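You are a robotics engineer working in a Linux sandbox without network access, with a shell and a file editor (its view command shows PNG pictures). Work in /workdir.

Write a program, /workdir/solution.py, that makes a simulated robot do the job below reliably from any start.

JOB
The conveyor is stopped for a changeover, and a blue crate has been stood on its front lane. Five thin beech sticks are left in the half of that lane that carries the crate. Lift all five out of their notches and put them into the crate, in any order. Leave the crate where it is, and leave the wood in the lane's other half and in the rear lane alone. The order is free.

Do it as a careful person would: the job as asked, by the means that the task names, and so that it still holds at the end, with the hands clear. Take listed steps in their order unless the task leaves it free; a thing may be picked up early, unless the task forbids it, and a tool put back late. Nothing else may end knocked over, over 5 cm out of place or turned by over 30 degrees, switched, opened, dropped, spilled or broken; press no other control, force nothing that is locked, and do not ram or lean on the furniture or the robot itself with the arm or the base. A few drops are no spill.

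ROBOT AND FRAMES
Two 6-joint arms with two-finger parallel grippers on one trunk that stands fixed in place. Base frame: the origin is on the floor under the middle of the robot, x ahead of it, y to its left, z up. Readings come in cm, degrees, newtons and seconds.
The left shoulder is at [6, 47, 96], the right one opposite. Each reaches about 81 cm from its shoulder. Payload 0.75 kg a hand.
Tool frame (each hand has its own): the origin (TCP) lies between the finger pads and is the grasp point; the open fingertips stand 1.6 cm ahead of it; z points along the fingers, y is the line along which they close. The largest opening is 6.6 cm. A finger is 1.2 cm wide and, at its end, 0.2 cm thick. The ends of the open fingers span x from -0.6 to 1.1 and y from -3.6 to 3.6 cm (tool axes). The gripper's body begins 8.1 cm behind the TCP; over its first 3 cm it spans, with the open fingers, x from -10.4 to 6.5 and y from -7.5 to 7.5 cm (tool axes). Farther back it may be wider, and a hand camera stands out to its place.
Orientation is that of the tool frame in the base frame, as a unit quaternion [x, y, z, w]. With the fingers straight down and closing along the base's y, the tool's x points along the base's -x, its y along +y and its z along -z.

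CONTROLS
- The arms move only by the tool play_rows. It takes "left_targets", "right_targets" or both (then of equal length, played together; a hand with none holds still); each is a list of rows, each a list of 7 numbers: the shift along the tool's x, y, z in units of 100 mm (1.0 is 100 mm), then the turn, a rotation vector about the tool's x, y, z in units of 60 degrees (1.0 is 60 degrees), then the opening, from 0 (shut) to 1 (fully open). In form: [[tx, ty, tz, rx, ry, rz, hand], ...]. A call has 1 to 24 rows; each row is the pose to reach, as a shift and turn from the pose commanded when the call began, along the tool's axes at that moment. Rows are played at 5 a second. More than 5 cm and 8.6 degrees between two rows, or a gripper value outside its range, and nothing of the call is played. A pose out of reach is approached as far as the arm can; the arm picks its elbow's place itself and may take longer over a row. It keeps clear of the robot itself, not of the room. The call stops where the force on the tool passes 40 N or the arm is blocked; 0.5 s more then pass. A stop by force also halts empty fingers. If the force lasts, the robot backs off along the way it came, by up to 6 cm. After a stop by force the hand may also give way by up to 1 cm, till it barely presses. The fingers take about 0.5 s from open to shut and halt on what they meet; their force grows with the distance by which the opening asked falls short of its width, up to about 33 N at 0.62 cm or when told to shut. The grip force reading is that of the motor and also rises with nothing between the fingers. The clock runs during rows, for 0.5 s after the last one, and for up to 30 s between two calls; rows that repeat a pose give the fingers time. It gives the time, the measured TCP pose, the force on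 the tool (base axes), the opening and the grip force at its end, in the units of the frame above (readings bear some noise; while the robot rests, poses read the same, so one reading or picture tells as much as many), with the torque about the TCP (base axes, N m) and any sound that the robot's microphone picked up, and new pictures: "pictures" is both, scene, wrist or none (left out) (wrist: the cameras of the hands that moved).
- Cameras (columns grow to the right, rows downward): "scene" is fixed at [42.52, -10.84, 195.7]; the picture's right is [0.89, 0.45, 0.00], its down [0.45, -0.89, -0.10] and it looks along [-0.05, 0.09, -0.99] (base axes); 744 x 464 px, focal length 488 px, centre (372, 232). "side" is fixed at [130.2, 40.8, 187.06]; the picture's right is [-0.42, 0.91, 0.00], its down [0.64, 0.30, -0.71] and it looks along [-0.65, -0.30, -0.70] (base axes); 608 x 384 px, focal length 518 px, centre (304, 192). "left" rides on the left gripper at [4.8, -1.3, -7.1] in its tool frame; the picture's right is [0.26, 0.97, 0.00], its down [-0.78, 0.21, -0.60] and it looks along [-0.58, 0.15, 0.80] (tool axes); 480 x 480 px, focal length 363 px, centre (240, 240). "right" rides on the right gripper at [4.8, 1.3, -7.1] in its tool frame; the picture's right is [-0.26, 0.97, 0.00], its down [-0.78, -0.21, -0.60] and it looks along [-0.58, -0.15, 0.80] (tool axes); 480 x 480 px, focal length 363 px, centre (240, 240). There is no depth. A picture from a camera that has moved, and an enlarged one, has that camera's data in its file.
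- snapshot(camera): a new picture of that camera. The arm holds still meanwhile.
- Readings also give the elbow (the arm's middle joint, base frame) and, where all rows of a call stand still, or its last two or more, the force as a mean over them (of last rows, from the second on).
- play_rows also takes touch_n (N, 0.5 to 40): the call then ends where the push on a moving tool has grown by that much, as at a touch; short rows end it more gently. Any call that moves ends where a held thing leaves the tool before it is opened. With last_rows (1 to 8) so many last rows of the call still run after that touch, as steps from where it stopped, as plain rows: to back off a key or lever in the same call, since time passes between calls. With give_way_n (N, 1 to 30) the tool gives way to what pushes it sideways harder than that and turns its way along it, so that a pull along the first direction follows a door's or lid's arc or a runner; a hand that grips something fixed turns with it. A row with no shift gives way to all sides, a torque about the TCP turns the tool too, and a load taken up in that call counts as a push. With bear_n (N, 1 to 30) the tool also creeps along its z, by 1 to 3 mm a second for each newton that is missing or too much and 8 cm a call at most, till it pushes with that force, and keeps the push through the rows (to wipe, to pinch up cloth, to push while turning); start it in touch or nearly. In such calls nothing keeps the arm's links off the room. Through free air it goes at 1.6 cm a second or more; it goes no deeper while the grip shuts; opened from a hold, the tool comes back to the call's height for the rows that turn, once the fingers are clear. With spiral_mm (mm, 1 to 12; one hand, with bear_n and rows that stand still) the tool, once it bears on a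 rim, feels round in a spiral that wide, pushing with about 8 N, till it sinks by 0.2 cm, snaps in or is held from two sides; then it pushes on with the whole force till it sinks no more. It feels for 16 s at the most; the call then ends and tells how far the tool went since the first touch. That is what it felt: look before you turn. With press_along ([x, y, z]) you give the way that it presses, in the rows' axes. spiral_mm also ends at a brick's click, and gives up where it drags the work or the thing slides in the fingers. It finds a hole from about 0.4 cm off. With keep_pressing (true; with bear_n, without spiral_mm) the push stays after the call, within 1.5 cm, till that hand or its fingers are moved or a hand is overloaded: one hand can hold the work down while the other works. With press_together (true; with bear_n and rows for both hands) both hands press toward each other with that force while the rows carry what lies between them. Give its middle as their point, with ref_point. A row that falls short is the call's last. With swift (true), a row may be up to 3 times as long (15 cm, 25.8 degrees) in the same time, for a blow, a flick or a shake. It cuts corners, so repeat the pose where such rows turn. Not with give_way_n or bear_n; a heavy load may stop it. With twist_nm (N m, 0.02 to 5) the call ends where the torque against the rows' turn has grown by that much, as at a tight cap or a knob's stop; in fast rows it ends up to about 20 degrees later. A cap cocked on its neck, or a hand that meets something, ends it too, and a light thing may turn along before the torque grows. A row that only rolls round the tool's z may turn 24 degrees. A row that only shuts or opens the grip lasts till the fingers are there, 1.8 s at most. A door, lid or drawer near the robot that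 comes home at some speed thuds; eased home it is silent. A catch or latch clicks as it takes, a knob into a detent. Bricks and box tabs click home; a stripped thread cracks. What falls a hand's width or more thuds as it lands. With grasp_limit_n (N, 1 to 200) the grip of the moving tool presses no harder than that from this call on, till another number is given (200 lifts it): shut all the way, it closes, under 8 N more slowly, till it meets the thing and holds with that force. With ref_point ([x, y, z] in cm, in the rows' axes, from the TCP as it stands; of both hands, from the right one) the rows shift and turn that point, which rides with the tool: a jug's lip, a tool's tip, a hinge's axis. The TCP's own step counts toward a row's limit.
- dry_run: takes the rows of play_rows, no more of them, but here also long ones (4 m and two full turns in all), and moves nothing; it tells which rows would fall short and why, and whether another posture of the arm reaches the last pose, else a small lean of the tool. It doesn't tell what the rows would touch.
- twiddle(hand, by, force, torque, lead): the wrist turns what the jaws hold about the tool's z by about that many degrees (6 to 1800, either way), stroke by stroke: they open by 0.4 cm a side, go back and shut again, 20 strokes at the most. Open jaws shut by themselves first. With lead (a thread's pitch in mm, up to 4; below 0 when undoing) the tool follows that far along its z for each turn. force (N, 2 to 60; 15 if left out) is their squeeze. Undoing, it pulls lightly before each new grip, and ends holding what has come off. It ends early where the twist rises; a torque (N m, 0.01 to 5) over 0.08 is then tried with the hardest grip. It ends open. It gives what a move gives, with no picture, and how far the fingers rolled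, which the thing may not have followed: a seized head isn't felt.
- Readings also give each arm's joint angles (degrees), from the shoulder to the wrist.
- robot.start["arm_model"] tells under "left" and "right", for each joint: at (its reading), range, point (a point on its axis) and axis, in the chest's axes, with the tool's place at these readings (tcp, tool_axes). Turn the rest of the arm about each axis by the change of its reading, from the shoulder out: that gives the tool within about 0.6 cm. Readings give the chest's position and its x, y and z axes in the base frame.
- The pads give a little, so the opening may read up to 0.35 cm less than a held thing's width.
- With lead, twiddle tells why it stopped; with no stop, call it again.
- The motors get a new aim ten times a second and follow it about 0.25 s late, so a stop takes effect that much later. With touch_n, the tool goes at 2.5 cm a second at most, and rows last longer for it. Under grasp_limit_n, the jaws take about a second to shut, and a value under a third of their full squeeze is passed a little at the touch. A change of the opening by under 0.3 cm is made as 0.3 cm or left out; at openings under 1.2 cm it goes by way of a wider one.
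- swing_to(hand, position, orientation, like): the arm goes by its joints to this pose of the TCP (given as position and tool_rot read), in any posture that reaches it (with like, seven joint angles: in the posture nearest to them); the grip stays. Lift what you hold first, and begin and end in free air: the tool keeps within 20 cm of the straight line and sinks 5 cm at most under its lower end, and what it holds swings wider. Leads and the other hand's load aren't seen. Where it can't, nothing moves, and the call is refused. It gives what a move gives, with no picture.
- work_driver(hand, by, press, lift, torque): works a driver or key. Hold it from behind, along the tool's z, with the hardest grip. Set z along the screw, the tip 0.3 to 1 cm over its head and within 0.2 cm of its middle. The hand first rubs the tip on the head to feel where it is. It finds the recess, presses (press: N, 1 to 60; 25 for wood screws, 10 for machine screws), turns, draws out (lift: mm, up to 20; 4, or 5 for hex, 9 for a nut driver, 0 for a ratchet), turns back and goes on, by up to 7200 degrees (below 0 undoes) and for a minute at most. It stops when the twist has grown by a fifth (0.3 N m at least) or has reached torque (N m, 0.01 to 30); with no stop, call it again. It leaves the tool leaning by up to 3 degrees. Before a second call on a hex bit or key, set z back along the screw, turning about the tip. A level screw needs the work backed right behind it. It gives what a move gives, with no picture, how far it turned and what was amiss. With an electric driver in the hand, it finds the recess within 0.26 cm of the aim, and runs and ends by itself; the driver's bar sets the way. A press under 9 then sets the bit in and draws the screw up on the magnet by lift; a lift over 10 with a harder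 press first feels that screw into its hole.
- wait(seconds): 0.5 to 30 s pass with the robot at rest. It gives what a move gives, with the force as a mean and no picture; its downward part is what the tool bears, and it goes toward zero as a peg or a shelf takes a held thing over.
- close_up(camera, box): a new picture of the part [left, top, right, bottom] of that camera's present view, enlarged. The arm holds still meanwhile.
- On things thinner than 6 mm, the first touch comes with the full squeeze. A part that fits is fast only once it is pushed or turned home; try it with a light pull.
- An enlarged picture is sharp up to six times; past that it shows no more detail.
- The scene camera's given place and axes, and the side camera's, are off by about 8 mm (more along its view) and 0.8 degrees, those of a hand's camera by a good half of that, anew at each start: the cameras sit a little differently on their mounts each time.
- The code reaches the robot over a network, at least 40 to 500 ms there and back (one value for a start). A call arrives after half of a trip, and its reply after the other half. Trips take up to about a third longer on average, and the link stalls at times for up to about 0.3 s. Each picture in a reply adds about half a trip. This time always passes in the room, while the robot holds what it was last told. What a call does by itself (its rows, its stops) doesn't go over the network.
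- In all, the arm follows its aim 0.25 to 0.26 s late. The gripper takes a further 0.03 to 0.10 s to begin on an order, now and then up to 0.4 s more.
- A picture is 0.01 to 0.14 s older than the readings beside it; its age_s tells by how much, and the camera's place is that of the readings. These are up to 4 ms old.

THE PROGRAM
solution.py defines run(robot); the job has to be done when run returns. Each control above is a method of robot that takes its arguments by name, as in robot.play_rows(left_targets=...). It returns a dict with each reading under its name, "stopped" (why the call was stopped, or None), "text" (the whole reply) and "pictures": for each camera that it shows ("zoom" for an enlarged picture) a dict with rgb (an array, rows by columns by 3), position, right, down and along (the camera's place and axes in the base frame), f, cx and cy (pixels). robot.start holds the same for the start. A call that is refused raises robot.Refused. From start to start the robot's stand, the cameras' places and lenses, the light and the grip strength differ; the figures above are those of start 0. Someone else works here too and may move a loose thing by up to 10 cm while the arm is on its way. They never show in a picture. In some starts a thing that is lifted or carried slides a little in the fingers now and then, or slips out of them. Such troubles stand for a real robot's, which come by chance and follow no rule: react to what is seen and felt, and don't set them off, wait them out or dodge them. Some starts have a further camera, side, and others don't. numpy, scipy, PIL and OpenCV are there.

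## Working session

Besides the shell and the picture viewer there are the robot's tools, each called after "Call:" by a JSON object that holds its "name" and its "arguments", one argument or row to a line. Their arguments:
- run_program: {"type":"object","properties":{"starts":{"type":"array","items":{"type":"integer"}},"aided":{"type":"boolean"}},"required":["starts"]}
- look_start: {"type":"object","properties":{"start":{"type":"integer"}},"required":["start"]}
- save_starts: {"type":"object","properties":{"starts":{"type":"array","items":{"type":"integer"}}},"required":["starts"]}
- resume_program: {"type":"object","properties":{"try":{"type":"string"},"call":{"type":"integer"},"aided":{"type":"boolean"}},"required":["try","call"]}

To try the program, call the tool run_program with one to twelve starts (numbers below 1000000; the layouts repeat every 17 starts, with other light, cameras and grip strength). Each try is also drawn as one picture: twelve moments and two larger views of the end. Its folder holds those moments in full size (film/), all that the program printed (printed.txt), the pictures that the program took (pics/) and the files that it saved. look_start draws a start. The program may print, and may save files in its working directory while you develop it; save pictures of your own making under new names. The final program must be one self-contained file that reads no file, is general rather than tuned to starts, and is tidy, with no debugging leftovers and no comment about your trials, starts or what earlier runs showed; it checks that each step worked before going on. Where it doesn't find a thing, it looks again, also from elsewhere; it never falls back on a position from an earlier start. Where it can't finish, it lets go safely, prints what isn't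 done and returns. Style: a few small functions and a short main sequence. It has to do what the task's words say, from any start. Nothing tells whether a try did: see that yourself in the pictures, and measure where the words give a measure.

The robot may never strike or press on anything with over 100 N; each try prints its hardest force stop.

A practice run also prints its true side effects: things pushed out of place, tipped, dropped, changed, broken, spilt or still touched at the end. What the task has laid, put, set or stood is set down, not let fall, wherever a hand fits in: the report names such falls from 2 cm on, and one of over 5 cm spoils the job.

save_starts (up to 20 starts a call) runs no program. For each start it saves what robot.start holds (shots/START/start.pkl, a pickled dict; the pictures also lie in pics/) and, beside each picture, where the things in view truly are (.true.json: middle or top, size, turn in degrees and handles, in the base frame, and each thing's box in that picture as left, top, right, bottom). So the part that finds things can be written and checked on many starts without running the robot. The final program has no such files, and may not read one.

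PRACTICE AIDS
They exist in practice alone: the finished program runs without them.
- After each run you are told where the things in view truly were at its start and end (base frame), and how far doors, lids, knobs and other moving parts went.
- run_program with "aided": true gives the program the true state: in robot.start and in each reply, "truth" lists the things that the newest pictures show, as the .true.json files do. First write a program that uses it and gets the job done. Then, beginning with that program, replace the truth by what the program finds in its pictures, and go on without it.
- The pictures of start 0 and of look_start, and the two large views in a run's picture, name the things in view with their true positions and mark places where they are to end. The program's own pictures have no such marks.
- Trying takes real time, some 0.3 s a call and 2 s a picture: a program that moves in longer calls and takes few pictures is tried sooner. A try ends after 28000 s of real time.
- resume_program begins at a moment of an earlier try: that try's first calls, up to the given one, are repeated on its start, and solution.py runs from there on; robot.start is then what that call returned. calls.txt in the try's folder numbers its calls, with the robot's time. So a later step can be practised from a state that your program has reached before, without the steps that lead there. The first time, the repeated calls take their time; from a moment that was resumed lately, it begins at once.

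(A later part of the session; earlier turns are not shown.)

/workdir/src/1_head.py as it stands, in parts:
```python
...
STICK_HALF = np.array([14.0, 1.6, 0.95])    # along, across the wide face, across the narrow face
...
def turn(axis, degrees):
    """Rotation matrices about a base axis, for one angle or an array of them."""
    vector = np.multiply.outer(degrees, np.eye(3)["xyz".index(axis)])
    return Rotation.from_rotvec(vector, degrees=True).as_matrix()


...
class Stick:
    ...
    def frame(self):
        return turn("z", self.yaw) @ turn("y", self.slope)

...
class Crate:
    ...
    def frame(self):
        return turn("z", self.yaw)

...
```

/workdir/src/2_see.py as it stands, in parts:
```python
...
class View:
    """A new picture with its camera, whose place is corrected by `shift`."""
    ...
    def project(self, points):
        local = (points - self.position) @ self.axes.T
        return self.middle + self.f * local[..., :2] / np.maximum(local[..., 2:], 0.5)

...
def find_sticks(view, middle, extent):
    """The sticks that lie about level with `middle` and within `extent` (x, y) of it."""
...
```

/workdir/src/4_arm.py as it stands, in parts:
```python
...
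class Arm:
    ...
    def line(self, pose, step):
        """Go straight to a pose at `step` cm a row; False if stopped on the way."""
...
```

```bash
cd /workdir && cat src/5_job.py dev/dbg.py; ls dev runs
```

```text
# ---------------------------------------------------------------- the job

class Scene:
    """The crate, the wood in it and the sticks beside it, as a fixed camera shows them."""

    def __init__(self, robot):
        self.robot, self.shift, self.errors = robot, np.zeros(3), []
        for camera in [name for name in ("scene", "side") if name in robot.start["pictures"]] * 2:
            self.camera, self.view = camera, View(robot, camera)
            self.crate = find_crate(self.view)
            if self.crate:
                break
        else:
            raise Trouble("the crate is not to be seen")
        self.home = self.crate
        self.lane = self.crate.foot[0]
        self.wood = wood_in_crate(self.view, self.crate)

    def follow(self):
        """Find the crate in a new picture; True if it has not moved."""
        for _ in range(3):
            self.view = View(self.robot, self.camera, self.shift)
            before, crate = self.crate, follow_crate(self.view, self.crate)
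            if crate:
                self.crate = crate
                return np.linalg.norm(crate.foot - before.foot) < 1.0 and abs(crate.yaw - before.yaw) < 3
        raise Trouble("the crate is no longer to be seen")

    def wanted(self, sticks):
        """The sticks in the crate's half of the front lane, in the order to take them.

        One that lies askew may rest on others and comes first. The rest go from left to right,
        which frees the side toward which the hand leans.
        """
        sticks = [stick for stick in sticks if not self.crate.covers(stick.centre)
                  and np.all(np.abs(self.home.local(stick.centre)[:2]) < [CRATE_OUTER[0], HALF_LANE])]
        return sorted(sticks, key=lambda stick: (abs(stick.yaw - self.home.yaw) < 7, -stick.centre[1]))

    def places(self, side):
        """The middles of the sticks on one side of the crate, taken to lie at the height of the notches."""
        middle = self.home.world([0, OUTWARD[side] * 29, -NOTCH])
        return [self.view.on_level(self.view.project(stick.centre), middle[2])
                for stick in self.wanted(find_sticks(self.view, middle, (15, 21)))]

    def lookouts(self, side):
        """Places whose surroundings cover one side of the crate."""
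        return [np.array([self.lane, self.home.foot[1] + OUTWARD[side] * y, self.home.foot[2] - NOTCH])
                for y in (23, 33, 43)]

    def calibrate(self, place, stick):
        """Correct the camera by a stick that it showed at `place` and a hand camera then found from close by."""
        error = stick.centre - place
        if np.all(np.abs(error) < [5, 4.5, 5]) and abs(stick.spin - 45) < 15:
            self.errors.append(self.shift + error)
            change = np.median(self.errors, axis=0) - self.shift
            self.shift, self.lane = self.shift + change, stick.centre[0]
            self.crate, self.home = (Crate(crate.foot + change, crate.yaw) for crate in (self.crate, self.home))

    def crate_under(self, arm):
        """The crate as it stands to the held stick, which may have slid in the fingers."""
        tcp, axes = arm.pose
        held = Stick(tcp + axes @ HOLD, self.crate.yaw, 0, 90 * (arm.width < 2.5) + np.degrees(np.arcsin(axes[1, 2])))
        seen, score = fit_stick(self.view, held, [1.5, 1, 0.7, 3, 6, 8])
        trust = [ramp(score, 0.2, 0.4), ramp(score, 0.5, 0.8), 0]
        return Crate(self.crate.foot + (held.centre - seen.centre) * trust, self.crate.yaw)


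def spot(arm, scene, places):
    """Look down on each place in turn; gives the sticks around the first one found, in the order to take them."""
    for place in places:
        for _ in range(3):
            arm.move((np.array([place[0] - 12, place[1], scene.crate.rim + 6]), hand_axes(0, -8, scene.home.frame)))
            sticks = scene.wanted(find_sticks(arm.look(), place, (15, 14)))
            if not sticks:
                break
            if np.linalg.norm((sticks[0].centre - place)[:2]) < 5:
                return sticks
            place = np.array([*sticks[0].centre[:2], place[2]])
    return []


def approach(arm, stick, lean, pitch, rim):
    """Close in on the stick, fitting it anew from each stop; gives it as last seen, or None if it is gone."""
    tcp, axes = grasp_pose(stick, lean, pitch, 9)
    if not arm.move((np.array([*tcp[:2], rim + 2]), axes), (tcp, axes), step=2.0):
        return None
    for back in (4.5, 0):
        stick, score = fit_stick(arm.look(), stick, [0.7, 0.8, 0.8, 2, 2, 6], in_view=0.3)
        if score < 0.55 or not arm.move(arm.corrected(grasp_pose(stick, lean, pitch, back)), step=1.0):
            return None
    return stick


def pick(arm, scene, sticks, pitch):
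    """Grip the first of the sticks; gives it as it lay, or None, with the fingers open and clear."""
    lean, opening = plan_grasp(arm.side, sticks[0], sticks[1:], pitch, scene.crate)
    arm.grip(opening)
    stick = approach(arm, sticks[0], lean, pitch, scene.crate.rim)
    if stick:
        arm.grip(0)
        if arm.holding and arm.width < 4:
            return stick
        arm.grip(opening)
    arm.shift(-5 * arm.aim[1][:, 2], 1.5)
    return None


def line_up(arm, scene, laid, pitch):
    """Bring the held stick over the crate and plan its way down; None if it is lost or the crate keeps moving."""
    for _ in range(3):
        tcp, axes = plan_descent(arm.side, scene.crate, scene.wood, laid, pitch).path[0]
        if not (arm.move((tcp, axes)) and arm.move(arm.corrected((tcp - 2 * UP, axes)), step=1.0)):
            return None
        if scene.follow():
            return plan_descent(arm.side, scene.crate_under(arm), scene.wood, laid, pitch)
    return None


def set_down(arm, descent):
    """Lower the stick to the crate's floor and slide it aside; True once the floor bears it."""
    path = [arm.corrected(pose) for pose in descent.path]
    level = descent.floor[0][2]
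    if not arm.move(*path[1:], step=1.5) or np.linalg.norm(arm.pose[0] - descent.path[-1][0]) > 2:
        return False
    if not (arm.shift(-2 * UP, 1.0) and arm.land(level)):
        return False
    if np.linalg.norm(descent.rest[0] - descent.floor[0]) < 0.8:
        return True
    lift = (arm.height - level + 1.2) * UP
    arm.move(*[(tcp + lift, axes) for tcp, axes in (descent.floor, descent.rest)], step=0.7)
    return arm.holding and arm.land(level)


def lay(arm, scene, laid, pitch):
    """Carry the gripped stick into the crate and let go of it there; True if the hand parted with it there."""
    if not (arm.shift(5 * UP, 1.0) and arm.rise_to(scene.crate.rim + 10)):
        return False
    for _ in range(3):
        descent = line_up(arm, scene, laid, pitch)
        if descent:
            if set_down(arm, descent):
                arm.let_go()
            arm.move(*[pose for pose in descent.path[::-1] if pose[0][2] > arm.height])
        if not arm.holding:
            return scene.crate.covers(arm.pose[0])
    return False


def put_back(arm, pose, rim):
    """Set the held stick down where it was taken."""
    tcp, axes = pose
    arm.rise_to(rim + 10)
    arm.move((np.array([*tcp[:2], rim + 10]), axes), (tcp + 5 * UP, axes), step=2.0)
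    arm.land(tcp[2] + 1)
    arm.let_go()


def fetch(arm, scene, laid):
    """Take one stick from this arm's side to the crate. True if it got there, None if that side has none."""
    scene.follow()
    scene.wood = wood_in_crate(scene.view, scene.crate)
    places = scene.places(arm.side)
    if laid >= STICKS and not places:
        return None
    try:
        arm.grip(FULL_OPENING)
        sticks = spot(arm, scene, places + (scene.lookouts(arm.side) if laid < STICKS else []))
        if not sticks:
            return None
        scene.follow()
        pitch = min((12, 18, 24), key=lambda p: plan_descent(arm.side, scene.crate, scene.wood, laid, p).cost + p / 12)
        stick = pick(arm, scene, sticks, pitch)
        if not stick:
            return False
        origin = arm.pose
        if places:
            scene.calibrate(places[0], stick)
        return lay(arm, scene, laid, pitch)
    finally:
        if arm.holding:
            put_back(arm, origin, scene.crate.rim)
        arm.rise_to(scene.crate.rim + 8)
        arm.park()


def run(robot):
    arms = [Arm(robot, side) for side in SHOULDER]
    laid = 0
    try:
        for arm in arms:
            arm.park()
        scene = Scene(robot)
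        for arm in arms * 2:
            for _ in range(STICKS + 2):
                arrived = fetch(arm, scene, laid)
                if arrived is None:
                    break
                laid += arrived
    except (Trouble, robot.Refused) as trouble:
        print(f"Stopped: {trouble}.")
    print("All five sticks are in the crate." if laid >= STICKS else
          f"Not done: {STICKS - laid} of the five sticks did not get into the crate.")


# ---- development only
import pickle, time as _time
_LOG = []; _TXT = open('trace.txt', 'w'); _S = {}
def _f(x):
    if isinstance(x, (Stick, Crate)): return str([np.round(v, 1).tolist() for v in vars(x).values()]).replace(', ', ',')
    if isinstance(x, (np.ndarray, float, np.floating)): return str(np.round(x, 2 if np.ndim(x) == 0 else 1).tolist()).replace(', ', ',')
    if isinstance(x, (list, tuple)): return '[' + ' '.join(_f(y) for y in x) + ']'
    if isinstance(x, Descent): return 'D' + _f([x.floor[0], x.rest[0][1], x.cost])
    return str(x)
def note(*a): _TXT.write(' '.join(_f(x) for x in a) + '\n'); _TXT.flush()
class Spy:
    def __init__(s, robot): s._r = robot; s.start = robot.start; s.Refused = robot.Refused; s.n = 0; s.truth = robot.start.get('truth')
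    def __getattr__(s, name):
        fn = getattr(s._r, name)
        def call(**kw):
            r = fn(**kw); s.n += 1
            if r.get('pictures'):
                _LOG.append(dict(r, n=s.n, tag='/'.join(_S['stack']))); s.truth = r.get('truth')
            if name == 'play_rows':
                side = 'left' if 'left_targets' in kw else 'right'
                extra = [k for k in r['text'].split('\n') if 'heard' in k or 'reach' in k or 'short' in k]
                if r['stopped'] or extra: note('   !#%d t%.0f' % (s.n, r['time_s']), _S['stack'][-2:], side, np.array(r[side + '_position']), 'w', r[side + '_gripper_width'], (r['stopped'] or '').split('): ')[-1][:38], [e[:80] for e in extra])
            return r
        return call
def _wrap(owner, name, show):
    fn = owner[name] if isinstance(owner, dict) else getattr(owner, name)
    def w(*a, **k):
        _S['stack'].append(name)
        try: r = fn(*a, **k)
        finally: _S['stack'].pop()
        m = show(r, *a) if show else None
        if m is not None: note(' ' * len(_S['stack']) + '#%d' % _S['robot'].n, name, *m)
        return r
    if isinstance(owner, dict): owner[name] = w
    else: setattr(owner, name, w)
def _true(c):
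    T = [t for t in _S['robot'].truth or [] if 'stretcher' in t['name']]
    if not T: return ''
    t = min(T, key=lambda t: np.linalg.norm(np.array(t['centre']) - c))
    return 'err' + _f(c - t['centre']) + ' y%.0f t%.0f e%.1f' % (t['yaw'], t['tilt'], t['foot_top_z'][1] - t['foot_top_z'][0])
def _truec(c):
    g = [t for t in _S['robot'].truth or [] if t['name'] == 'good crate']
    return 'err' + _f(c.foot + [0, 0, 1.2] - g[0]['top']) if g else ''
_g = globals()
_wrap(_g, 'fetch', lambda r, a, s, laid: (a.side, laid, '->', r))
_wrap(_g, 'spot', lambda r, a, s, p: (len(p), r))
_wrap(_g, 'plan_grasp', lambda r, side, s, o, pitch, c: (r, pitch))
_wrap(_g, 'fit_stick', lambda r, *a: (r, _true(r[0].centre)) if 'find_sticks' not in _S['stack'] else None)
_wrap(_g, 'find_sticks', None); _wrap(_g, 'approach', None); _wrap(_g, 'lay', None)
_wrap(_g, 'pick', lambda r, a, *_: (r is not None, 'w', a.width))
_wrap(_g, 'line_up', lambda r, a, *_: (r, 'w', a.width))
_wrap(_g, 'set_down', lambda r, a, d: (r, a.pose[0] - d.rest[0]))
_wrap(_g, 'put_back', lambda r, *a: ())
_wrap(Arm, 'land', lambda r, a, h: (r, a.height - h) if not r or abs(a.height - h) > 1.0 else None)
_wrap(Scene, 'follow', lambda r, s: ('MOVED', s.crate, _truec(s.crate)) if not r else None)
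_wrap(Scene, 'places', lambda r, s, side: (r, 'crate', s.crate, _truec(s.crate)))
_wrap(Scene, 'calibrate', lambda r, s, *_: (s.shift, len(s.errors)))
_wrap(Scene, 'crate_under', lambda r, s, a: (r.foot - s.crate.foot, _truec(r)))
_run = run
def run(robot):
    _S['robot'] = robot = Spy(robot); _S['stack'] = []
    try: _run(robot)
    finally: pickle.dump(_LOG, open('log.pkl', 'wb')); note('cpu', _time.process_time())
dev:
a_head.py
b2_stick.py
b_see.py
c_plan.py
d_arm.py
data.py
dbg.py
lib.py
mont.py
p1.py
p2.py
p3.py
p4.py
t_crate.py
t_find.py
t_fit.py
t_held.py
t_plan.py
t_shift.py

runs:
002_start0
003_start0
004_start0
005_start1
005_start11
005_start2
005_start3
006_start11
006_start3
007_start11
007_start3
007_start7
008_start11
008_start3
008_start7
009_start13
009_start28
009_start6
010_start3
010_start7
011_start20
011_start3
011_start7
```

```bash
cd /workdir && cat runs/011_start3/trace.txt | cut -c1-260; echo; cat runs/011_start7/trace.txt | cut -c1-220
```

```text
 #4 places [[49.1,37.7,70.7] [49.0,31.0,70.7] [48.9,24.2,70.7]] crate [[41.2,1.0,72.0],-0.2] err[-0.8,-0.5,-1.8]
 #7 spot 6 [[[50.9,38.2,73.9],2.2,-4.2,43.5] [[55.4,31.3,72.4],0.9,2.8,40.6] [[51.4,24.8,74.3],2.0,-3.5,45.8]]
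  #8 plan_grasp [25.0 6.6] 12
   #12 fit_stick [[[50.0,39.7,73.0],3.9,-1.2,45.9] 0.94] err[0.5,1.2,0.5] y0 t45 e3.6
   #14 fit_stick [[[50.3,39.6,73.0],3.3,-0.7,46.9] 0.95] err[0.8,1.1,0.5] y0 t45 e3.6
 #16 pick True w 1.82
 #16 calibrate [1.2,1.9,2.3] 1
    #21 fit_stick [[[41.6,1.4,99.8],-1.2,-9.1,79.5] 0.54] err[1.1,1.5,1.4] y-1 t73 e6.1
   #21 crate_under [-0.4,-0.3,0.0] err[0.6,1.2,0.5]
  #21 line_up D[[41.4,-0.9,77.2] -3.56 -3.95] w 1.82
  #42 set_down True [0.1,-0.2,0.8]
#50 fetch left 0 -> True
 #51 places [[50.2,32.9,73.0] [50.1,26.1,73.0]] crate [[42.4,3.0,74.3],-0.1] err[0.4,1.5,0.5]
 #54 spot 5 [[[51.1,31.1,74.2],2.2,-3.3,44.6] [[51.3,24.4,74.1],2.2,-3.7,45.6]]
  #55 plan_grasp [25.0 6.6] 12
   #59 fit_stick [[[50.5,32.7,73.2],3.6,-0.8,46.2] 0.94] err[0.9,0.9,0.7] y0 t45 e3.6
   #61 fit_stick [[[50.3,32.7,73.2],3.4,-1.0,46.8] 0.95] err[0.7,0.9,0.7] y0 t45 e3.6
 #63 pick True w 1.82
 #63 calibrate [1.2,1.8,2.4] 2
    #68 fit_stick [[[42.0,4.7,99.2],-2.9,-8.6,86.7] 0.4] err[1.2,1.3,2.0] y-2 t80 e3.9
   #68 crate_under [-0.8,0.0,0.0] err[0.3,1.4,0.6]
  #68 line_up D[[41.0,2.8,77.3] -3.38 -3.74] w 1.82
   #82 land True 1.17
   #91 land True 1.63
  #91 set_down True [0.2,-0.4,1.6]
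#99 fetch left 1 -> True
 #100 places [[50.1,26.0,73.1]] crate [[42.5,2.9,74.4],-0.2] err[0.5,1.4,0.6]
 #103 spot 4 [[[50.8,24.0,74.2],2.3,-2.6,44.8]]
  #104 plan_grasp [27.5 6.6] 12
   #108 fit_stick [[[50.3,25.8,73.2],3.7,-1.1,45.5] 0.97] err[0.8,0.7,0.7] y0 t45 e3.6
   #110 fit_stick [[[50.5,25.9,73.1],3.6,-1.1,45.2] 0.95] err[1.0,0.8,0.6] y0 t45 e3.6
 #112 pick True w 1.82
 #112 calibrate [1.3,1.7,2.3] 3
    #117 fit_stick [[[41.6,4.9,99.7],-2.9,-5.3,87.7] 0.4] err[1.1,1.3,0.7] y-2 t81 e4.0
   #117 crate_under [-0.2,0.0,0.0] err[0.9,1.3,0.6]
  #117 line_up D[[41.7,2.8,77.3] 0.26 -1.89] w 1.82
  #141 set_down True [0.3,-0.2,-0.4]
#149 fetch left 2 -> True
 #150 places [] crate [[42.5,2.7,74.4],-0.1] err[0.5,1.3,0.6]
 #157 spot 3 []
#159 fetch left 3 -> None
 #160 places [[49.8,-27.6,73.1] [50.0,-34.4,73.1]] crate [[42.5,2.7,74.4],-0.0] err[0.5,1.3,0.6]
 #163 spot 5 [[[48.2,-28.4,72.8],-0.3,0.1,42.8] [[50.5,-28.4,71.7],-0.6,5.2,41.5] [[48.3,-35.1,73.1],-0.3,1.4,45.4]]
  #164 plan_grasp [15.0 6.6] 12
   #168 fit_stick [[[48.2,-28.6,73.0],-0.8,0.1,44.4] 1.03] err[-1.2,0.3,0.5] y0 t45 e3.6
   #170 fit_stick [[[48.6,-28.6,73.0],-1.1,0.5,44.2] 1.0] err[-0.8,0.3,0.5] y0 t45 e3.6
 #172 pick True w 1.82
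 #172 calibrate [1.2,1.7,2.3] 4
   !#174 t234 [fetch lay] right [48.2,-29.2,85.7] w 0.0 the held thing left the tool; the comm []
#176 fetch right 3 -> False
 #177 places [[49.2,-29.5,73.0]] crate [[42.5,2.7,74.3],-0.1] err[0.5,1.3,0.5]
 #180 spot 4 [[[47.9,-29.8,74.0],2.5,3.1,25.7] [[48.4,-35.1,72.9],-0.1,0.5,44.7]]
  #181 plan_grasp [-15.0 6.6] 12
   #185 fit_stick [[[47.1,-30.0,75.1],1.8,3.8,24.1] 0.85] err[-1.9,0.3,1.0] y3 t157 e5.4
   #187 fit_stick [[[46.9,-30.0,75.6],1.9,6.9,22.0] 0.93] err[-2.1,0.3,1.5] y3 t157 e5.4
 #189 pick True w 3.58
 #189 calibrate [1.2,1.7,2.3] 4
   !#190 t258 [fetch lay] right [46.3,-30.1,77.0] w 1.82 the held thing left the tool; the comm []
    #195 fit_stick [[[44.7,8.9,99.4],-1.4,-6.7,121.2] 0.89] err[1.0,1.2,1.1] y-1 t125 e4.3
   #195 crate_under [-3.5,-3.0,0.0] err[-2.3,-1.7,0.5]
  #195 line_up D[[38.4,4.9,77.3] 5.96 -3.83] w 1.82
   #210 land True 1.05
   #217 land True 1.04
  #217 set_down True [0.4,-0.1,1.0]
#225 fetch right 3 -> True
 #226 places [[49.9,-34.4,73.0]] crate [[42.5,2.7,74.3],-0.1] err[0.5,1.3,0.5]
 #229 spot 4 [[[48.4,-34.9,72.9],-0.4,0.1,43.5]]
  #230 plan_grasp [20.0 6.6] 18
   #234 fit_stick [[[48.5,-35.5,72.7],-1.1,0.1,44.2] 0.96] err[-1.1,0.1,0.2] y0 t45 e3.6
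   #236 fit_stick [[[48.4,-35.4,72.9],-1.2,0.1,44.2] 0.93] err[-1.2,0.2,0.4] y0 t45 e3.6
 #238 pick True w 1.82
 #238 calibrate [1.2,1.7,2.3] 5
    #243 fit_stick [[[41.5,5.2,100.1],2.8,-3.0,119.3] 0.32] err[-0.7,1.1,2.9] y1 t112 e4.0
   #243 crate_under [-0.2,0.0,0.0] err[0.2,1.3,0.5]
  #243 line_up D[[41.0,4.2,77.2] 4.24 11.16] w 1.82
   #254 land False 4.62
  #254 set_down False [0.3,0.3,4.6]
    #262 fit_stick [[[41.5,6.0,99.6],1.9,-0.4,98.7] 0.43] err[-0.6,2.4,2.7] y1 t111 e3.7
   #262 crate_under [-0.5,0.0,0.0] err[-0.0,1.3,0.5]
  #262 line_up D[[40.8,4.2,77.2] 4.24 11.08] w 1.82
  #266 set_down False [0.2,-0.3,9.6]
    #273 fit_stick [[[41.5,6.1,99.0],2.0,1.1,99.5] 0.44] err[-0.6,2.5,2.6] y1 t111 e3.8
   #273 crate_under [-0.4,0.0,0.0] err[0.6,1.3,0.5]
  #273 line_up D[[41.5,4.3,77.2] 4.28 11.33] w 1.82
  #277 set_down False [0.3,-0.3,9.6]
   !#291 t390 [put_back land] right [49.5,-36.6,76.2] w 1.82 the force on the tool passed its limit []
   !#293 t393 [put_back land] right [49.7,-36.7,75.8] w 1.82 the force on the tool passed its limit []
   !#294 t396 [put_back land] right [49.7,-36.7,75.6] w 1.82 the force on the tool passed its limit []
   !#296 t400 [put_back land] right [49.9,-36.7,75.3] w 1.82 the force on the tool passed its limit []
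  #298 land True 1.44
 #300 put_back
#302 fetch right 4 -> False
 #303 places [] crate [[42.4,2.7,74.3],-0.0] err[0.4,1.3,0.5]
 #310 spot 3 [[[55.5,-34.9,72.5],5.8,-3.2,58.6]]
  #311 plan_grasp [2.5 6.6] 24
   #315 fit_stick [[[55.3,-36.1,73.4],4.0,-8.4,42.9] 0.62] err[5.0,-0.1,-1.7] y8 t70 e13.8
   #317 fit_stick [[[55.0,-35.9,75.1],5.7,-16.3,40.7] 0.68] err[4.7,0.1,0.0] y8 t70 e13.8
   !#318 t432 [pick approach] right [54.4,-35.7,75.2] w 6.6 the force on the tool passed its limit []
 #320 pick True w 1.82
    #325 fit_stick [[[37.8,4.5,99.7],-3.8,-5.9,99.4] 0.43] err[0.9,1.3,0.0] y-4 t104 e9.7
   #325 crate_under [3.1,0.0,0.0] err[4.2,1.3,0.5]
  #325 line_up D[[45.1,4.9,77.3] 4.84 8.08] w 1.8
   #340 land True 1.89
  #340 set_down True [0.7,0.2,1.9]
#348 fetch right 4 -> True
 #349 places [] crate [[42.4,2.7,74.3],-0.1] err[0.4,1.3,0.5]
#349 fetch right 5 -> None
 #350 places [] crate [[42.4,2.7,74.3],-0.1] err[0.4,1.3,0.5]
#350 fetch left 5 -> None
 #351 places [] crate [[42.4,2.7,74.3],-0.1] err[0.4,1.3,0.5]
#351 fetch right 5 -> None
cpu 30.73

 #4 places [[53.0,30.4,72.3] [53.1,23.8,72.3] [51.7,19.8,72.3]] crate [[46.1,-5.9,73.6],-0.1] err[-0.9,-2.4,-0.2]
 #7 spot 6 [[[53.7,32.0,71.4],-0.6,1.5,38.9] [[53.7,25.2,71.6],-0.4,0.9,41.6] [[53.7,18.2,71.5],0.4,-0.5,40.2]]
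  #8 plan_grasp [0.0 6.6] 24
   #12 fit_stick [[[54.2,34.0,72.0],0.7,1.2,41.5] 0.92] err[-0.3,0.5,-0.5] y0 t45 e3.6
   #14 fit_stick [[[54.1,34.2,72.0],0.9,1.0,41.8] 0.89] err[-0.4,0.7,-0.5] y0 t45 e3.6
 #16 pick True w 1.63
 #16 calibrate [1.1,3.9,-0.3] 1
    #21 fit_stick [[[46.5,-0.5,99.0],2.8,-2.9,69.7] 0.93] err[0.4,2.1,-0.7] y3 t70 e5.7
   #21 crate_under [-0.5,-1.6,0.0] err[-0.2,-0.1,-0.5]
  #21 line_up D[[45.6,-4.8,76.3] -8.87 -2.55] w 1.63
  #43 set_down True [0.2,-0.1,0.7]
#51 fetch left 0 -> True
 #52 places [[54.2,27.7,72.0] [52.8,23.7,72.0]] crate [[47.2,-1.9,73.3],-0.2] err[0.3,1.5,-0.5]
 #55 spot 5 [[[53.7,25.3,71.7],-0.6,1.7,42.5] [[53.6,18.5,71.9],-0.4,1.3,42.0]]
  #56 plan_grasp [20.0 6.6] 18
   #60 fit_stick [[[54.4,26.7,72.6],0.9,0.5,42.1] 0.84] err[-0.2,-0.1,0.1] y0 t45 e3.6
   #62 fit_stick [[[54.6,26.9,72.4],0.7,0.2,42.1] 0.9] err[-0.0,0.1,-0.1] y0 t45 e3.6
 #64 pick True w 1.81
 #64 calibrate [1.3,3.5,-0.1] 2
    #69 fit_stick [[[46.7,-0.3,99.1],0.1,-4.2,62.8] 0.95] err[0.5,1.6,-0.3] y1 t58 e4.8
   #69 crate_under [-0.8,-1.2,0.0] err[-0.3,-0.1,-0.3]
  #69 line_up D[[45.4,-4.2,76.5] -9.23 -2.11] w 1.81
  #91 set_down True [0.3,-0.2,1.0]
#99 fetch left 1 -> True
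 #100 places [] crate [[47.3,-2.2,73.5],-0.2] err[0.5,1.1,-0.3]
 #103 spot 3 [[[53.5,18.8,71.4],-0.8,0.6,41.0]]
  #104 plan_grasp [25.0 6.6] 12
   #108 fit_stick [[[54.6,19.8,72.5],0.2,0.3,44.2] 0.93] err[0.1,-0.3,-0.0] y0 t45 e3.6
   #110 fit_stick [[[54.5,20.1,72.8],0.2,0.9,42.3] 0.94] err[0.0,-0.0,0.3] y0 t45 e3.6
 #112 pick True w 1.81
    #117 fit_stick [[[46.8,0.0,98.4],0.9,-2.2,58.9] 1.02] err[0.5,1.7,-0.6] y1 t54 e5.1
   #117 crate_under [-0.7,-1.3,0.0] err[-0.1,-0.1,-0.3]
  #117 line_up D[[45.4,-4.6,76.5] -6.14 -0.15] w 1.81
  #139 set_down True [0.0,0.1,0.7]
#147 fetch left 2 -> True
 #148 places [] crate [[47.3,-2.0,73.5],-0.0] err[0.5,1.2,-0.3]
 #155 spot 3 []
#157 fetch left 3 -> None
 #158 places [[54.6,-32.8,72.2] [54.6,-39.5,72.2]] crate [[47.3,-2.0,73.5],-0.1] err[0.5,1.2,-0.3]
 #161 spot 5 [[[54.5,-32.3,72.8],-1.6,-1.2,44.2] [[54.4,-39.1,72.4],-1.3,-1.5,47.4]]
  #162 plan_grasp [12.5 6.6] 12
   #166 fit_stick [[[54.4,-33.1,72.3],-1.6,-0.5,45.1] 1.03] err[-0.0,0.8,-0.2] y0 t45 e3.6
   #168 fit_stick [[[54.4,-33.3,72.6],-2.1,-0.3,45.7] 1.02] err[-0.0,0.6,0.1] y0 t45 e3.6
 #170 pick True w 1.74
 #170 calibrate [1.1,3.1,0.1] 3
    #175 fit_stick [[[46.4,1.3,98.9],-0.7,-3.6,110.8] 0.37] err[0.6,1.3,-0.6] y-3 t113 e8.3
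   #175 crate_under [-0.3,0.0,0.0] err[0.0,0.8,-0.1]
  #175 line_up D[[45.6,1.2,76.6] 3.81 -3.75] w 1.74
  #197 set_down True [0.1,0.3,0.6]
#205 fetch right 3 -> True
 #206 places [[54.4,-39.9,72.4]] crate [[47.1,-2.6,73.7],0.2] err[0.4,0.8,-0.1]
 #209 spot 4 [[[54.8,-39.0,73.0],-1.7,-1.3,47.2]]
  #210 plan_grasp [22.5 6.6] 12
   #214 fit_stick [[[54.6,-39.8,72.1],-1.8,0.3,46.7] 0.9] err[0.1,0.8,-0.4] y0 t45 e3.6
   #216 fit_stick [[[54.3,-40.0,72.3],-1.7,-0.4,47.0] 0.85] err[-0.2,0.6,-0.2] y0 t45 e3.6
 #218 pick True w 1.85
 #218 calibrate [1.1,3.0,-0.0] 4
    #223 fit_stick [[[44.9,-1.9,98.6],-3.7,0.2,108.7] 0.2] err[-0.3,-0.3,0.7] y0 t109 e4.8
   #223 crate_under [0.0,0.0,0.0] err[0.4,0.7,-0.2]
  #223 line_up D[[45.9,-0.0,76.6] -0.04 -1.77] w 1.81
  #240 set_down True [0.0,0.3,0.5]
#248 fetch right 4 -> True
 #249 places [] crate [[47.0,-2.7,73.6],0.2] err[0.3,0.8,-0.2]
#249 fetch right 5 -> None
 #250 places [] crate [[47.1,-2.7,73.6],0.2] err[0.4,0.8,-0.2]
#250 fetch left 5 -> None
 #251 places [] crate [[47.1,-2.7,73.6],0.2] err[0.4,0.8,-0.2]
#251 fetch right 5 -> None
cpu 21.16
```

```bash
cd /workdir && cat runs/011_start20/trace.txt | cut -c1-220; cat dev/data.py; ls runs/011_start3 runs/011_start3/film
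```

```text
 #4 places [[49.6,36.9,71.1] [49.2,30.2,71.1] [49.2,23.4,71.1]] crate [[41.5,-0.2,72.4],-0.3] err[-0.5,-1.7,-1.4]
 #7 spot 6 [[[50.9,38.3,73.0],2.4,-4.3,42.3] [[51.3,31.5,73.1],2.6,-4.1,44.7] [[51.4,25.0,73.8],1.8,-1.8,46.2]]
  #8 plan_grasp [25.0 6.6] 12
   #12 fit_stick [[[50.1,39.6,72.3],4.3,-1.8,44.9] 0.97] err[0.6,1.1,-0.2] y0 t45 e3.6
   #14 fit_stick [[[50.2,39.6,72.4],3.6,-0.4,46.2] 0.94] err[0.7,1.1,-0.1] y0 t45 e3.6
 #16 pick True w 1.84
 #16 calibrate [0.6,2.7,1.3] 1
    #21 fit_stick [[[40.9,0.5,99.1],-1.1,1.8,73.0] 0.2] err[0.5,0.8,0.5] y-2 t72 e6.3
   #21 crate_under [0.0,0.0,0.0] err[0.1,1.0,-0.1]
  #21 line_up D[[40.8,-1.1,76.6] -3.79 -3.97] w 1.84
  #42 set_down True [0.3,-0.0,0.9]
#50 fetch left 0 -> True
 #51 places [[49.8,32.8,72.4] [49.7,26.1,72.4]] crate [[42.1,2.5,73.7],-0.4] err[0.1,1.0,-0.1]
 #54 spot 5 [[[51.1,31.3,73.1],2.4,-3.8,44.6] [[51.3,24.6,73.6],2.2,-2.3,46.0]]
  #55 plan_grasp [25.0 6.6] 12
   #59 fit_stick [[[50.9,32.6,72.4],4.0,-0.9,45.0] 0.96] err[1.3,0.8,-0.1] y0 t45 e3.6
   #61 fit_stick [[[50.3,32.5,72.6],3.8,-1.1,45.8] 0.93] err[0.7,0.7,0.1] y0 t45 e3.6
 #63 pick True w 1.84
 #63 calibrate [0.8,2.5,1.4] 2
    #68 fit_stick [[[43.3,3.3,99.3],-0.4,3.8,75.9] 0.23] err[2.7,0.6,0.5] y-2 t78 e4.2
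   #68 crate_under [-0.3,0.0,0.0] err[0.0,0.9,-0.0]
  #68 line_up D[[40.8,1.8,76.7] -3.89 -3.78] w 1.84
  #90 set_down True [0.3,-0.1,0.8]
#98 fetch left 1 -> True
 #99 places [[50.0,25.9,72.5]] crate [[42.3,2.4,73.8],-0.4] err[0.4,0.8,-0.0]
 #102 spot 4 [[[50.8,24.1,73.1],2.5,-3.0,43.5]]
  #103 plan_grasp [27.5 6.6] 12
   #107 fit_stick [[[50.5,25.8,72.7],3.8,-0.8,45.5] 0.99] err[1.0,0.7,0.2] y0 t45 e3.6
   #109 fit_stick [[[50.5,25.8,72.7],3.5,-0.5,45.8] 0.92] err[1.0,0.7,0.2] y0 t45 e3.6
 #111 pick True w 1.86
 #111 calibrate [1.1,2.4,1.5] 3
    #116 fit_stick [[[43.5,3.6,99.3],-0.3,0.8,76.3] 0.27] err[2.9,0.5,0.7] y-2 t80 e5.6
   #116 crate_under [-0.8,0.0,0.0] err[-0.2,0.7,0.1]
  #116 line_up D[[40.5,2.3,76.8] -0.2 -1.91] w 1.84
  #139 set_down True [0.3,0.0,0.0]
#147 fetch left 2 -> True
 #148 places [] crate [[42.6,2.0,73.9],-0.3] err[0.6,0.7,0.1]
 #155 spot 3 []
#157 fetch left 3 -> None
 #158 places [[50.0,-28.4,72.6] [49.7,-35.1,72.6]] crate [[42.6,2.0,73.9],-0.3] err[0.6,0.7,0.1]
 #161 spot 5 [[[48.1,-29.0,72.8],-0.2,-0.1,41.5] [[50.4,-29.1,71.6],-0.4,4.5,40.1] [[48.1,-35.7,73.3],-0.4,2.1,45.9]]
  #162 plan_grasp [15.0 6.6] 12
   #166 fit_stick [[[48.2,-29.4,72.8],-0.6,-0.4,43.1] 1.05] err[-1.2,-0.5,0.3] y0 t45 e3.6
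   #168 fit_stick [[[48.5,-29.4,72.8],-1.1,0.4,43.2] 1.04] err[-0.9,-0.5,0.3] y0 t45 e3.6
 #170 pick True w 1.84
 #170 calibrate [0.8,2.4,1.5] 4
    #175 fit_stick [[[43.3,4.3,99.8],3.5,2.8,127.1] 0.44] err[0.7,-1.7,0.8] y14 t125 e12.7
   #175 crate_under [-2.3,0.0,0.0] err[-2.0,0.7,0.1]
  #175 line_up D[[38.8,7.2,76.9] 8.27 -3.75] w 1.82
  #199 set_down True [0.1,0.1,-0.0]
#207 fetch right 3 -> True
 #208 places [[49.5,-35.2,72.6]] crate [[42.3,2.0,73.9],-0.2] err[0.3,0.8,0.1]
 #211 spot 4 [[[48.2,-35.6,73.0],-0.3,0.5,45.3]]
  #212 plan_grasp [25.0 6.6] 12
   #216 fit_stick [[[48.0,-35.9,73.2],-1.1,0.7,45.6] 0.92] err[-1.6,-0.3,0.7] y0 t45 e3.6
   #218 fit_stick [[[48.2,-35.9,73.1],-1.3,0.7,44.5] 0.9] err[-1.4,-0.3,0.6] y0 t45 e3.6
 #220 pick True w 1.84
 #220 calibrate [0.6,2.4,1.6] 5
    #225 fit_stick [[[43.1,5.4,99.4],-2.6,0.4,123.0] 0.59] err[1.2,-1.8,3.0] y10 t121 e11.6
   #225 crate_under [-2.3,-0.2,0.0] err[-2.3,0.6,0.2]
  #225 line_up D[[38.5,5.4,76.9] 5.38 3.0] w 1.84
   #239 land True 2.27
  #239 set_down True [0.1,0.5,2.3]
#247 fetch right 4 -> True
 #248 places [] crate [[42.1,2.0,74.0],-0.2] err[0.1,0.8,0.2]
#248 fetch right 5 -> None
 #249 places [] crate [[42.0,2.0,74.0],-0.2] err[0.0,0.8,0.2]
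#249 fetch left 5 -> None
 #250 places [] crate [[42.1,2.0,74.0],-0.2] err[0.1,0.8,0.2]
#250 fetch right 5 -> None
cpu 21.69
import pickle, glob, numpy as np
def true_sticks(T):
    return [(np.array(t['centre']), t['yaw'], t['tilt'], t['foot_top_z'][1]-t['foot_top_z'][0], t['name']) for t in T or [] if 'stretcher' in t['name']]
def entries(tags, runs='runs/00[89]_*'):
    for r in sorted(sum([glob.glob(x) for x in runs.split()],[])):
        try: L=pickle.load(open(r+'/log.pkl','rb'))
        except Exception: continue
        for e in L:
            if e['tag'] in tags:
                cam=list(e['pictures'])[0]
                yield r.split('/')[1], e, cam, e['pictures'][cam]
def tool_pose(cam,p):
    s=1 if cam=='left' else -1
    A=np.array([[0.26*s,0.97,0],[-0.78,0.21*s,-0.60],[-0.58,0.15*s,0.80]]); u,_,vt=np.linalg.svd(A); A=u@vt
    B=np.array([p['right'],p['down'],p['along']]); R=B.T@A
    return np.array(p['position'])-R@np.array([4.8,-1.3*s,-7.1]), R
runs/011_start3:
calls.txt
film
film.png
log.pkl
pics
printed.txt
solution.py
trace.txt

runs/011_start3/film:
00_0s.png
01_30s.png
02_68s.png
03_100s.png
04_148s.png
05_200s.png
06_258s.png
07_329s.png
08_363s.png
09_412s.png
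10_474s.png
11_476s.png
```

View /workdir/runs/011_start20/film.png

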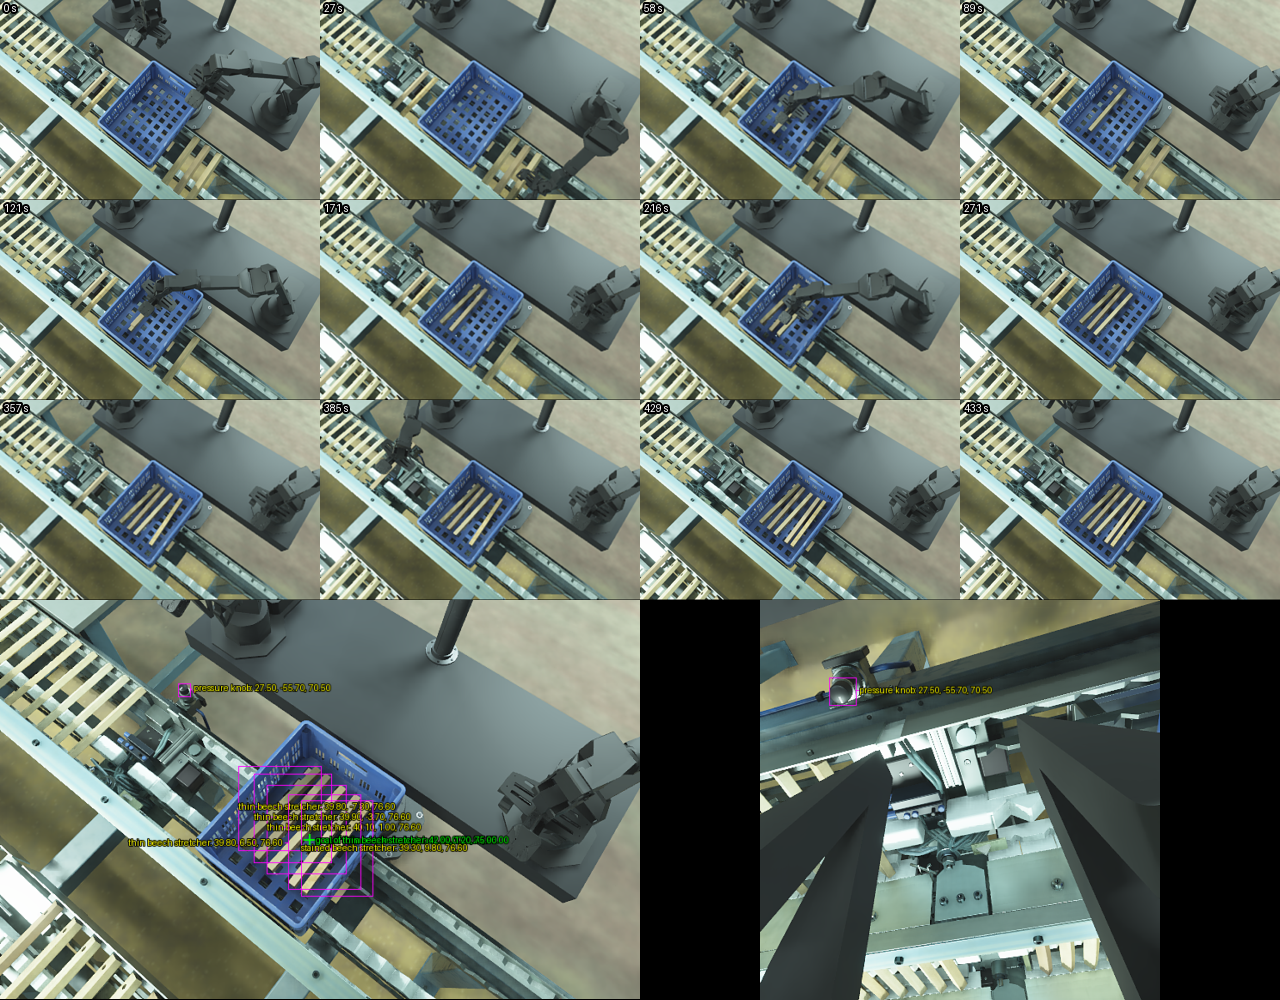

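View /workdir/runs/011_start3/film.png

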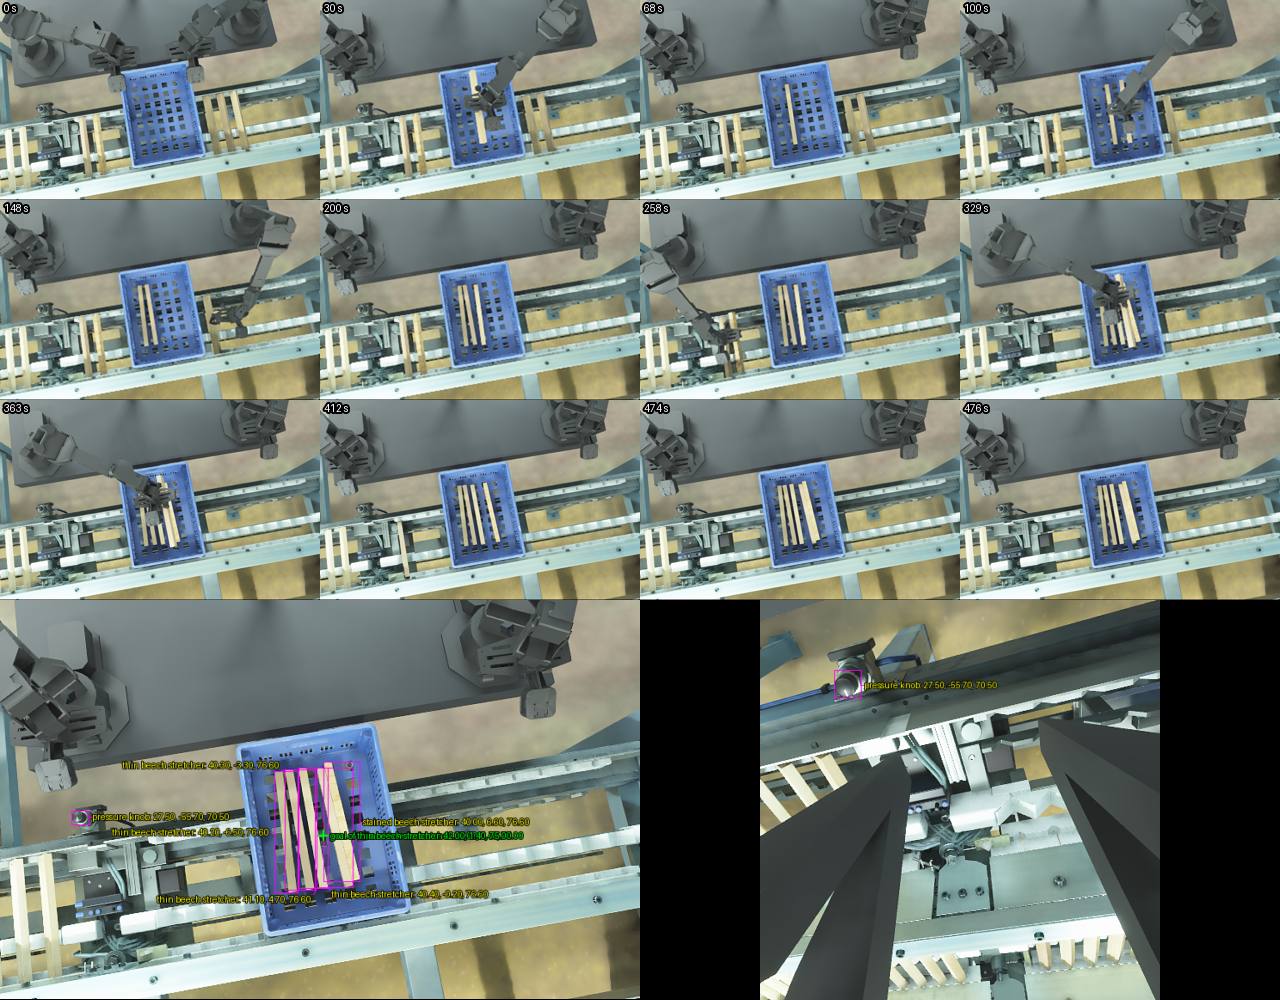

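```bash
cd /workdir && cat > dev/off.py <<'EOF'
import pickle, glob, sys, numpy as np, cv2
src = ''.join(open(f).read() for f in sorted(glob.glob('/workdir/src/[1-5]_*.py')))
exec(compile(src, 'src', 'exec'), globals())
class Fake:
    def __init__(s, p): s.p = p
    def snapshot(s, camera): return {'pictures': {camera: s.p}}
def V(p, shift=0.0): return View(Fake(p), 'x', shift)
def true_sticks(T):
    return [(np.array(t['centre']), t['yaw'], t['tilt'], t['foot_top_z'][1]-t['foot_top_z'][0], t['name']) for t in T or [] if 'stretcher' in t['name']]
def entries(tags, runs):
    for r in sorted(sum([glob.glob('/workdir/runs/'+x) for x in runs.split()],[])):
        try: L=pickle.load(open(r+'/log.pkl','rb'))
        except Exception: continue
        for e in L:
            if e['tag'] in tags:
                cam=list(e['pictures'])[0]
                yield r.split('/')[-1], e, cam, e['pictures'][cam]
def tool_pose(cam,p):
    s=1 if cam=='left' else -1
    A=np.array([[0.26*s,0.97,0],[-0.78,0.21*s,-0.60],[-0.58,0.15*s,0.80]]); u,_,vt=np.linalg.svd(A); A=u@vt
    B=np.array([p['right'],p['down'],p['along']]); R=B.T@A
    return np.array(p['position'])-R@np.array([4.8,-1.3*s,-7.1]), R
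def draw(v, sticks, name, cols=((255,0,0),(0,255,0),(0,0,255),(255,0,255),(0,255,255),(255,255,0)), k=2):
    im=cv2.resize(v.rgb.astype(np.uint8),None,fx=k,fy=k,interpolation=cv2.INTER_CUBIC)
    for s,c in zip(sticks,cols*3):
        C=np.array([[x,y,z] for x in(-1,1) for y in(-1,1) for z in(-1,1)])*STICK_HALF@(s.frame@turn('x',s.spin)).T+s.centre
        P=((v.project(C)+.5)*k).astype(int)
        for i in range(8):
            for b in(1,2,4):
                if not i&b: cv2.line(im,tuple(map(int,P[i])),tuple(map(int,P[i|b])),c,1,cv2.LINE_AA)
    cv2.imwrite(name,im[...,::-1])
def f(x):
    if isinstance(x,Stick): return str([np.round(v,1).tolist() for v in vars(x).values()]).replace(', ',',')
    return str(np.round(x,2 if np.ndim(x)==0 else 1).tolist()).replace(', ',',')
EOF
cat > dev/t_look.py <<'EOF'
from off import *
import time
want=sys.argv[1:]
for r,e,cam,p in entries(('fetch/spot','look'),'00[89]_* 01*'):
    if want and f"{r}#{e['n']}" not in want: continue
    v=V(p); tcp,R=tool_pose(cam,p)
    T=true_sticks(e.get('truth'))
    place=np.array([tcp[0]+12,tcp[1],72.5])
    t=time.time(); S=find_sticks(v,place,(15,14)); t=time.time()-t
    out=[]
    for s in S:
        if not T: continue
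        c=min(T,key=lambda t:np.linalg.norm((t[0]-s.centre)*[.3,1,.3]))
        d=s.centre-c[0]
        if s.centre[1]<-56: continue
        out.append(f(d)+('!' if abs(d[0])>2.5 else '')+('' if abs(c[2]-45)<3 and abs(c[1])<2 else ' (t%.0f/%.0f y%.0f/%.0f)'%(c[2],s.spin,c[1],s.yaw)))
    n=sum(abs(t[0][1]-place[1])<14 and t[0][2]<76 and abs(t[0][1])>12 for t in T)
    print(f"{r}#{e['n']}",cam[0],n,*out,'%.1fs'%t if want else '')
    if want: draw(v,S,f"/workdir/v/look_{r}_{e['n']}.png")
EOF
cd dev && time python3 t_look.py
```

```text
008_start11#6 l 3 [-0.4,0.7,-0.3] [-0.4,0.8,-0.6] 
008_start11#37 l 2 [-0.4,0.9,-0.2] [-0.5,1.0,-0.5] 
008_start11#75 l 1 [-0.5,1.0,-0.2] 
008_start11#107 r 2 [-0.5,0.4,-0.2] [-0.4,0.4,0.0] 
008_start11#140 r 1 [-0.5,0.5,-0.0] 
008_start3#6 l 3 [1.8,-0.2,1.9] [1.5,-0.3,1.9] [2.1,-0.1,2.0] 
008_start3#41 l 2 [4.7,-0.9,0.6]! [1.4,-0.7,1.9] 
008_start3#76 l 1 [1.3,-1.2,1.5] 
008_start3#91 l 1 [1.3,-1.0,0.7] (t4/10 y-5/-3) 
008_start3#126 r 2 [-1.2,0.5,0.3] [-1.0,0.6,0.3] 
008_start3#157 r 1 [-1.2,0.7,0.5] 
008_start3#172 r 1 [-1.0,0.7,0.3] (t135/28 y15/14) 
008_start7#6 l 3 [-0.9,-1.6,-0.1] [-0.7,-1.6,-0.9] 
008_start7#41 l 2 [-0.9,-1.4,-0.7] [-0.9,-1.6,-0.8] 
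008_start7#76 l 1 [-1.1,-1.3,-0.9] 
008_start7#112 r 2 [-0.1,1.6,0.3] [0.2,1.6,0.1] 
008_start7#147 r 1 [0.4,1.6,0.4] 
009_start13#6 l 3 [0.4,-0.5,1.0] [0.6,-0.6,0.3] [0.7,-0.5,0.8] 
009_start13#51 l 2 [0.6,-0.9,0.6] [0.4,-0.9,0.8] 
009_start13#95 l 1 [0.4,-1.2,0.6] 
009_start13#140 r 2 [0.5,0.8,-0.8] [0.7,0.7,-1.1] 
009_start13#185 r 1 [0.6,0.7,-0.5] 
009_start28#6 l 3 [-0.2,0.5,-0.9] [-0.2,0.5,-0.9] 
009_start28#44 l 2 [-0.2,0.6,-0.6] [-0.3,0.7,-0.9] 
009_start28#89 l 1 [-0.3,0.7,-0.8] 
009_start28#135 r 2 [-0.5,0.7,-0.2] [-0.5,0.9,0.2] 
009_start28#173 r 1 [-0.6,0.9,0.3] 
009_start6#6 l 3 [-0.7,-0.5,-0.8] [-0.9,-0.6,-0.3] 
009_start6#51 l 2 [-0.8,-0.5,-0.5] [-1.0,-0.6,-0.4] 
009_start6#96 l 1 [-0.9,-0.5,-0.8] 
009_start6#142 r 2 [-0.8,1.8,-0.4] [-1.0,1.8,-0.8] 
009_start6#187 r 1 [-0.6,1.8,-0.2] 
010_start3#7 l 3 [1.4,-0.3,1.5] [1.6,-0.2,1.9] [1.9,-0.3,1.9] 
010_start7#7 l 3 [-0.8,-1.5,-1.0] [-0.9,-1.6,-0.6] [-0.7,-1.9,-1.2] 
011_start20#7 l 3 [1.4,-0.2,0.7] [1.6,-0.2,0.9] [1.8,-0.1,1.4] 
011_start20#54 l 2 [1.5,-0.5,0.5] [1.7,-0.4,1.5] 
011_start20#102 l 1 [1.3,-1.0,0.6] 
011_start20#151 l 0 
011_start20#153 l 0 
011_start20#155 l 0 
011_start20#161 r 2 [-1.2,-0.2,0.3] [-1.4,-0.2,0.6] 
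011_start20#211 r 1 [-1.4,-0.0,0.3] 
011_start3#7 l 3 [1.4,-0.3,1.7] [1.6,-0.3,1.8] [1.9,-0.2,1.8] 
011_start3#54 l 2 [1.8,-0.7,1.7] [1.5,-0.7,1.6] 
011_start3#103 l 1 [1.3,-1.1,1.7] 
011_start3#153 l 0 
011_start3#155 l 0 
011_start3#157 l 0 
011_start3#163 r 2 [-1.2,0.5,0.3] [-1.3,0.5,0.4] 
011_start3#180 r 2 [-1.2,0.5,0.4] [-1.1,0.5,-0.0] (t157/27 y3/2) 
011_start3#229 r 1 [-1.2,0.7,0.4] 
011_start3#306 r 0 
011_start3#308 r 1 [7.5,0.1,-2.3]! (t70/64 y8/2) 
011_start3#310 r 1 [8.0,1.3,-5.4]! (t70/6 y8/6) 
011_start7#7 l 3 [-0.8,-1.5,-1.1] [-0.9,-1.6,-0.9] [-0.8,-1.8,-0.9] 
011_start7#55 l 2 [-0.9,-1.6,-0.5] [-0.9,-1.5,-0.8] 
011_start7#103 l 1 [-1.0,-1.3,-0.9] 
011_start7#151 l 0 
011_start7#153 l 0 
011_start7#155 l 0 
011_start7#161 r 2 [-0.1,1.5,0.0] [0.1,1.6,0.3] 
011_start7#209 r 1 [0.3,1.6,0.7] 
real	0m37.701s
user	0m37.098s
sys	0m0.500s
```

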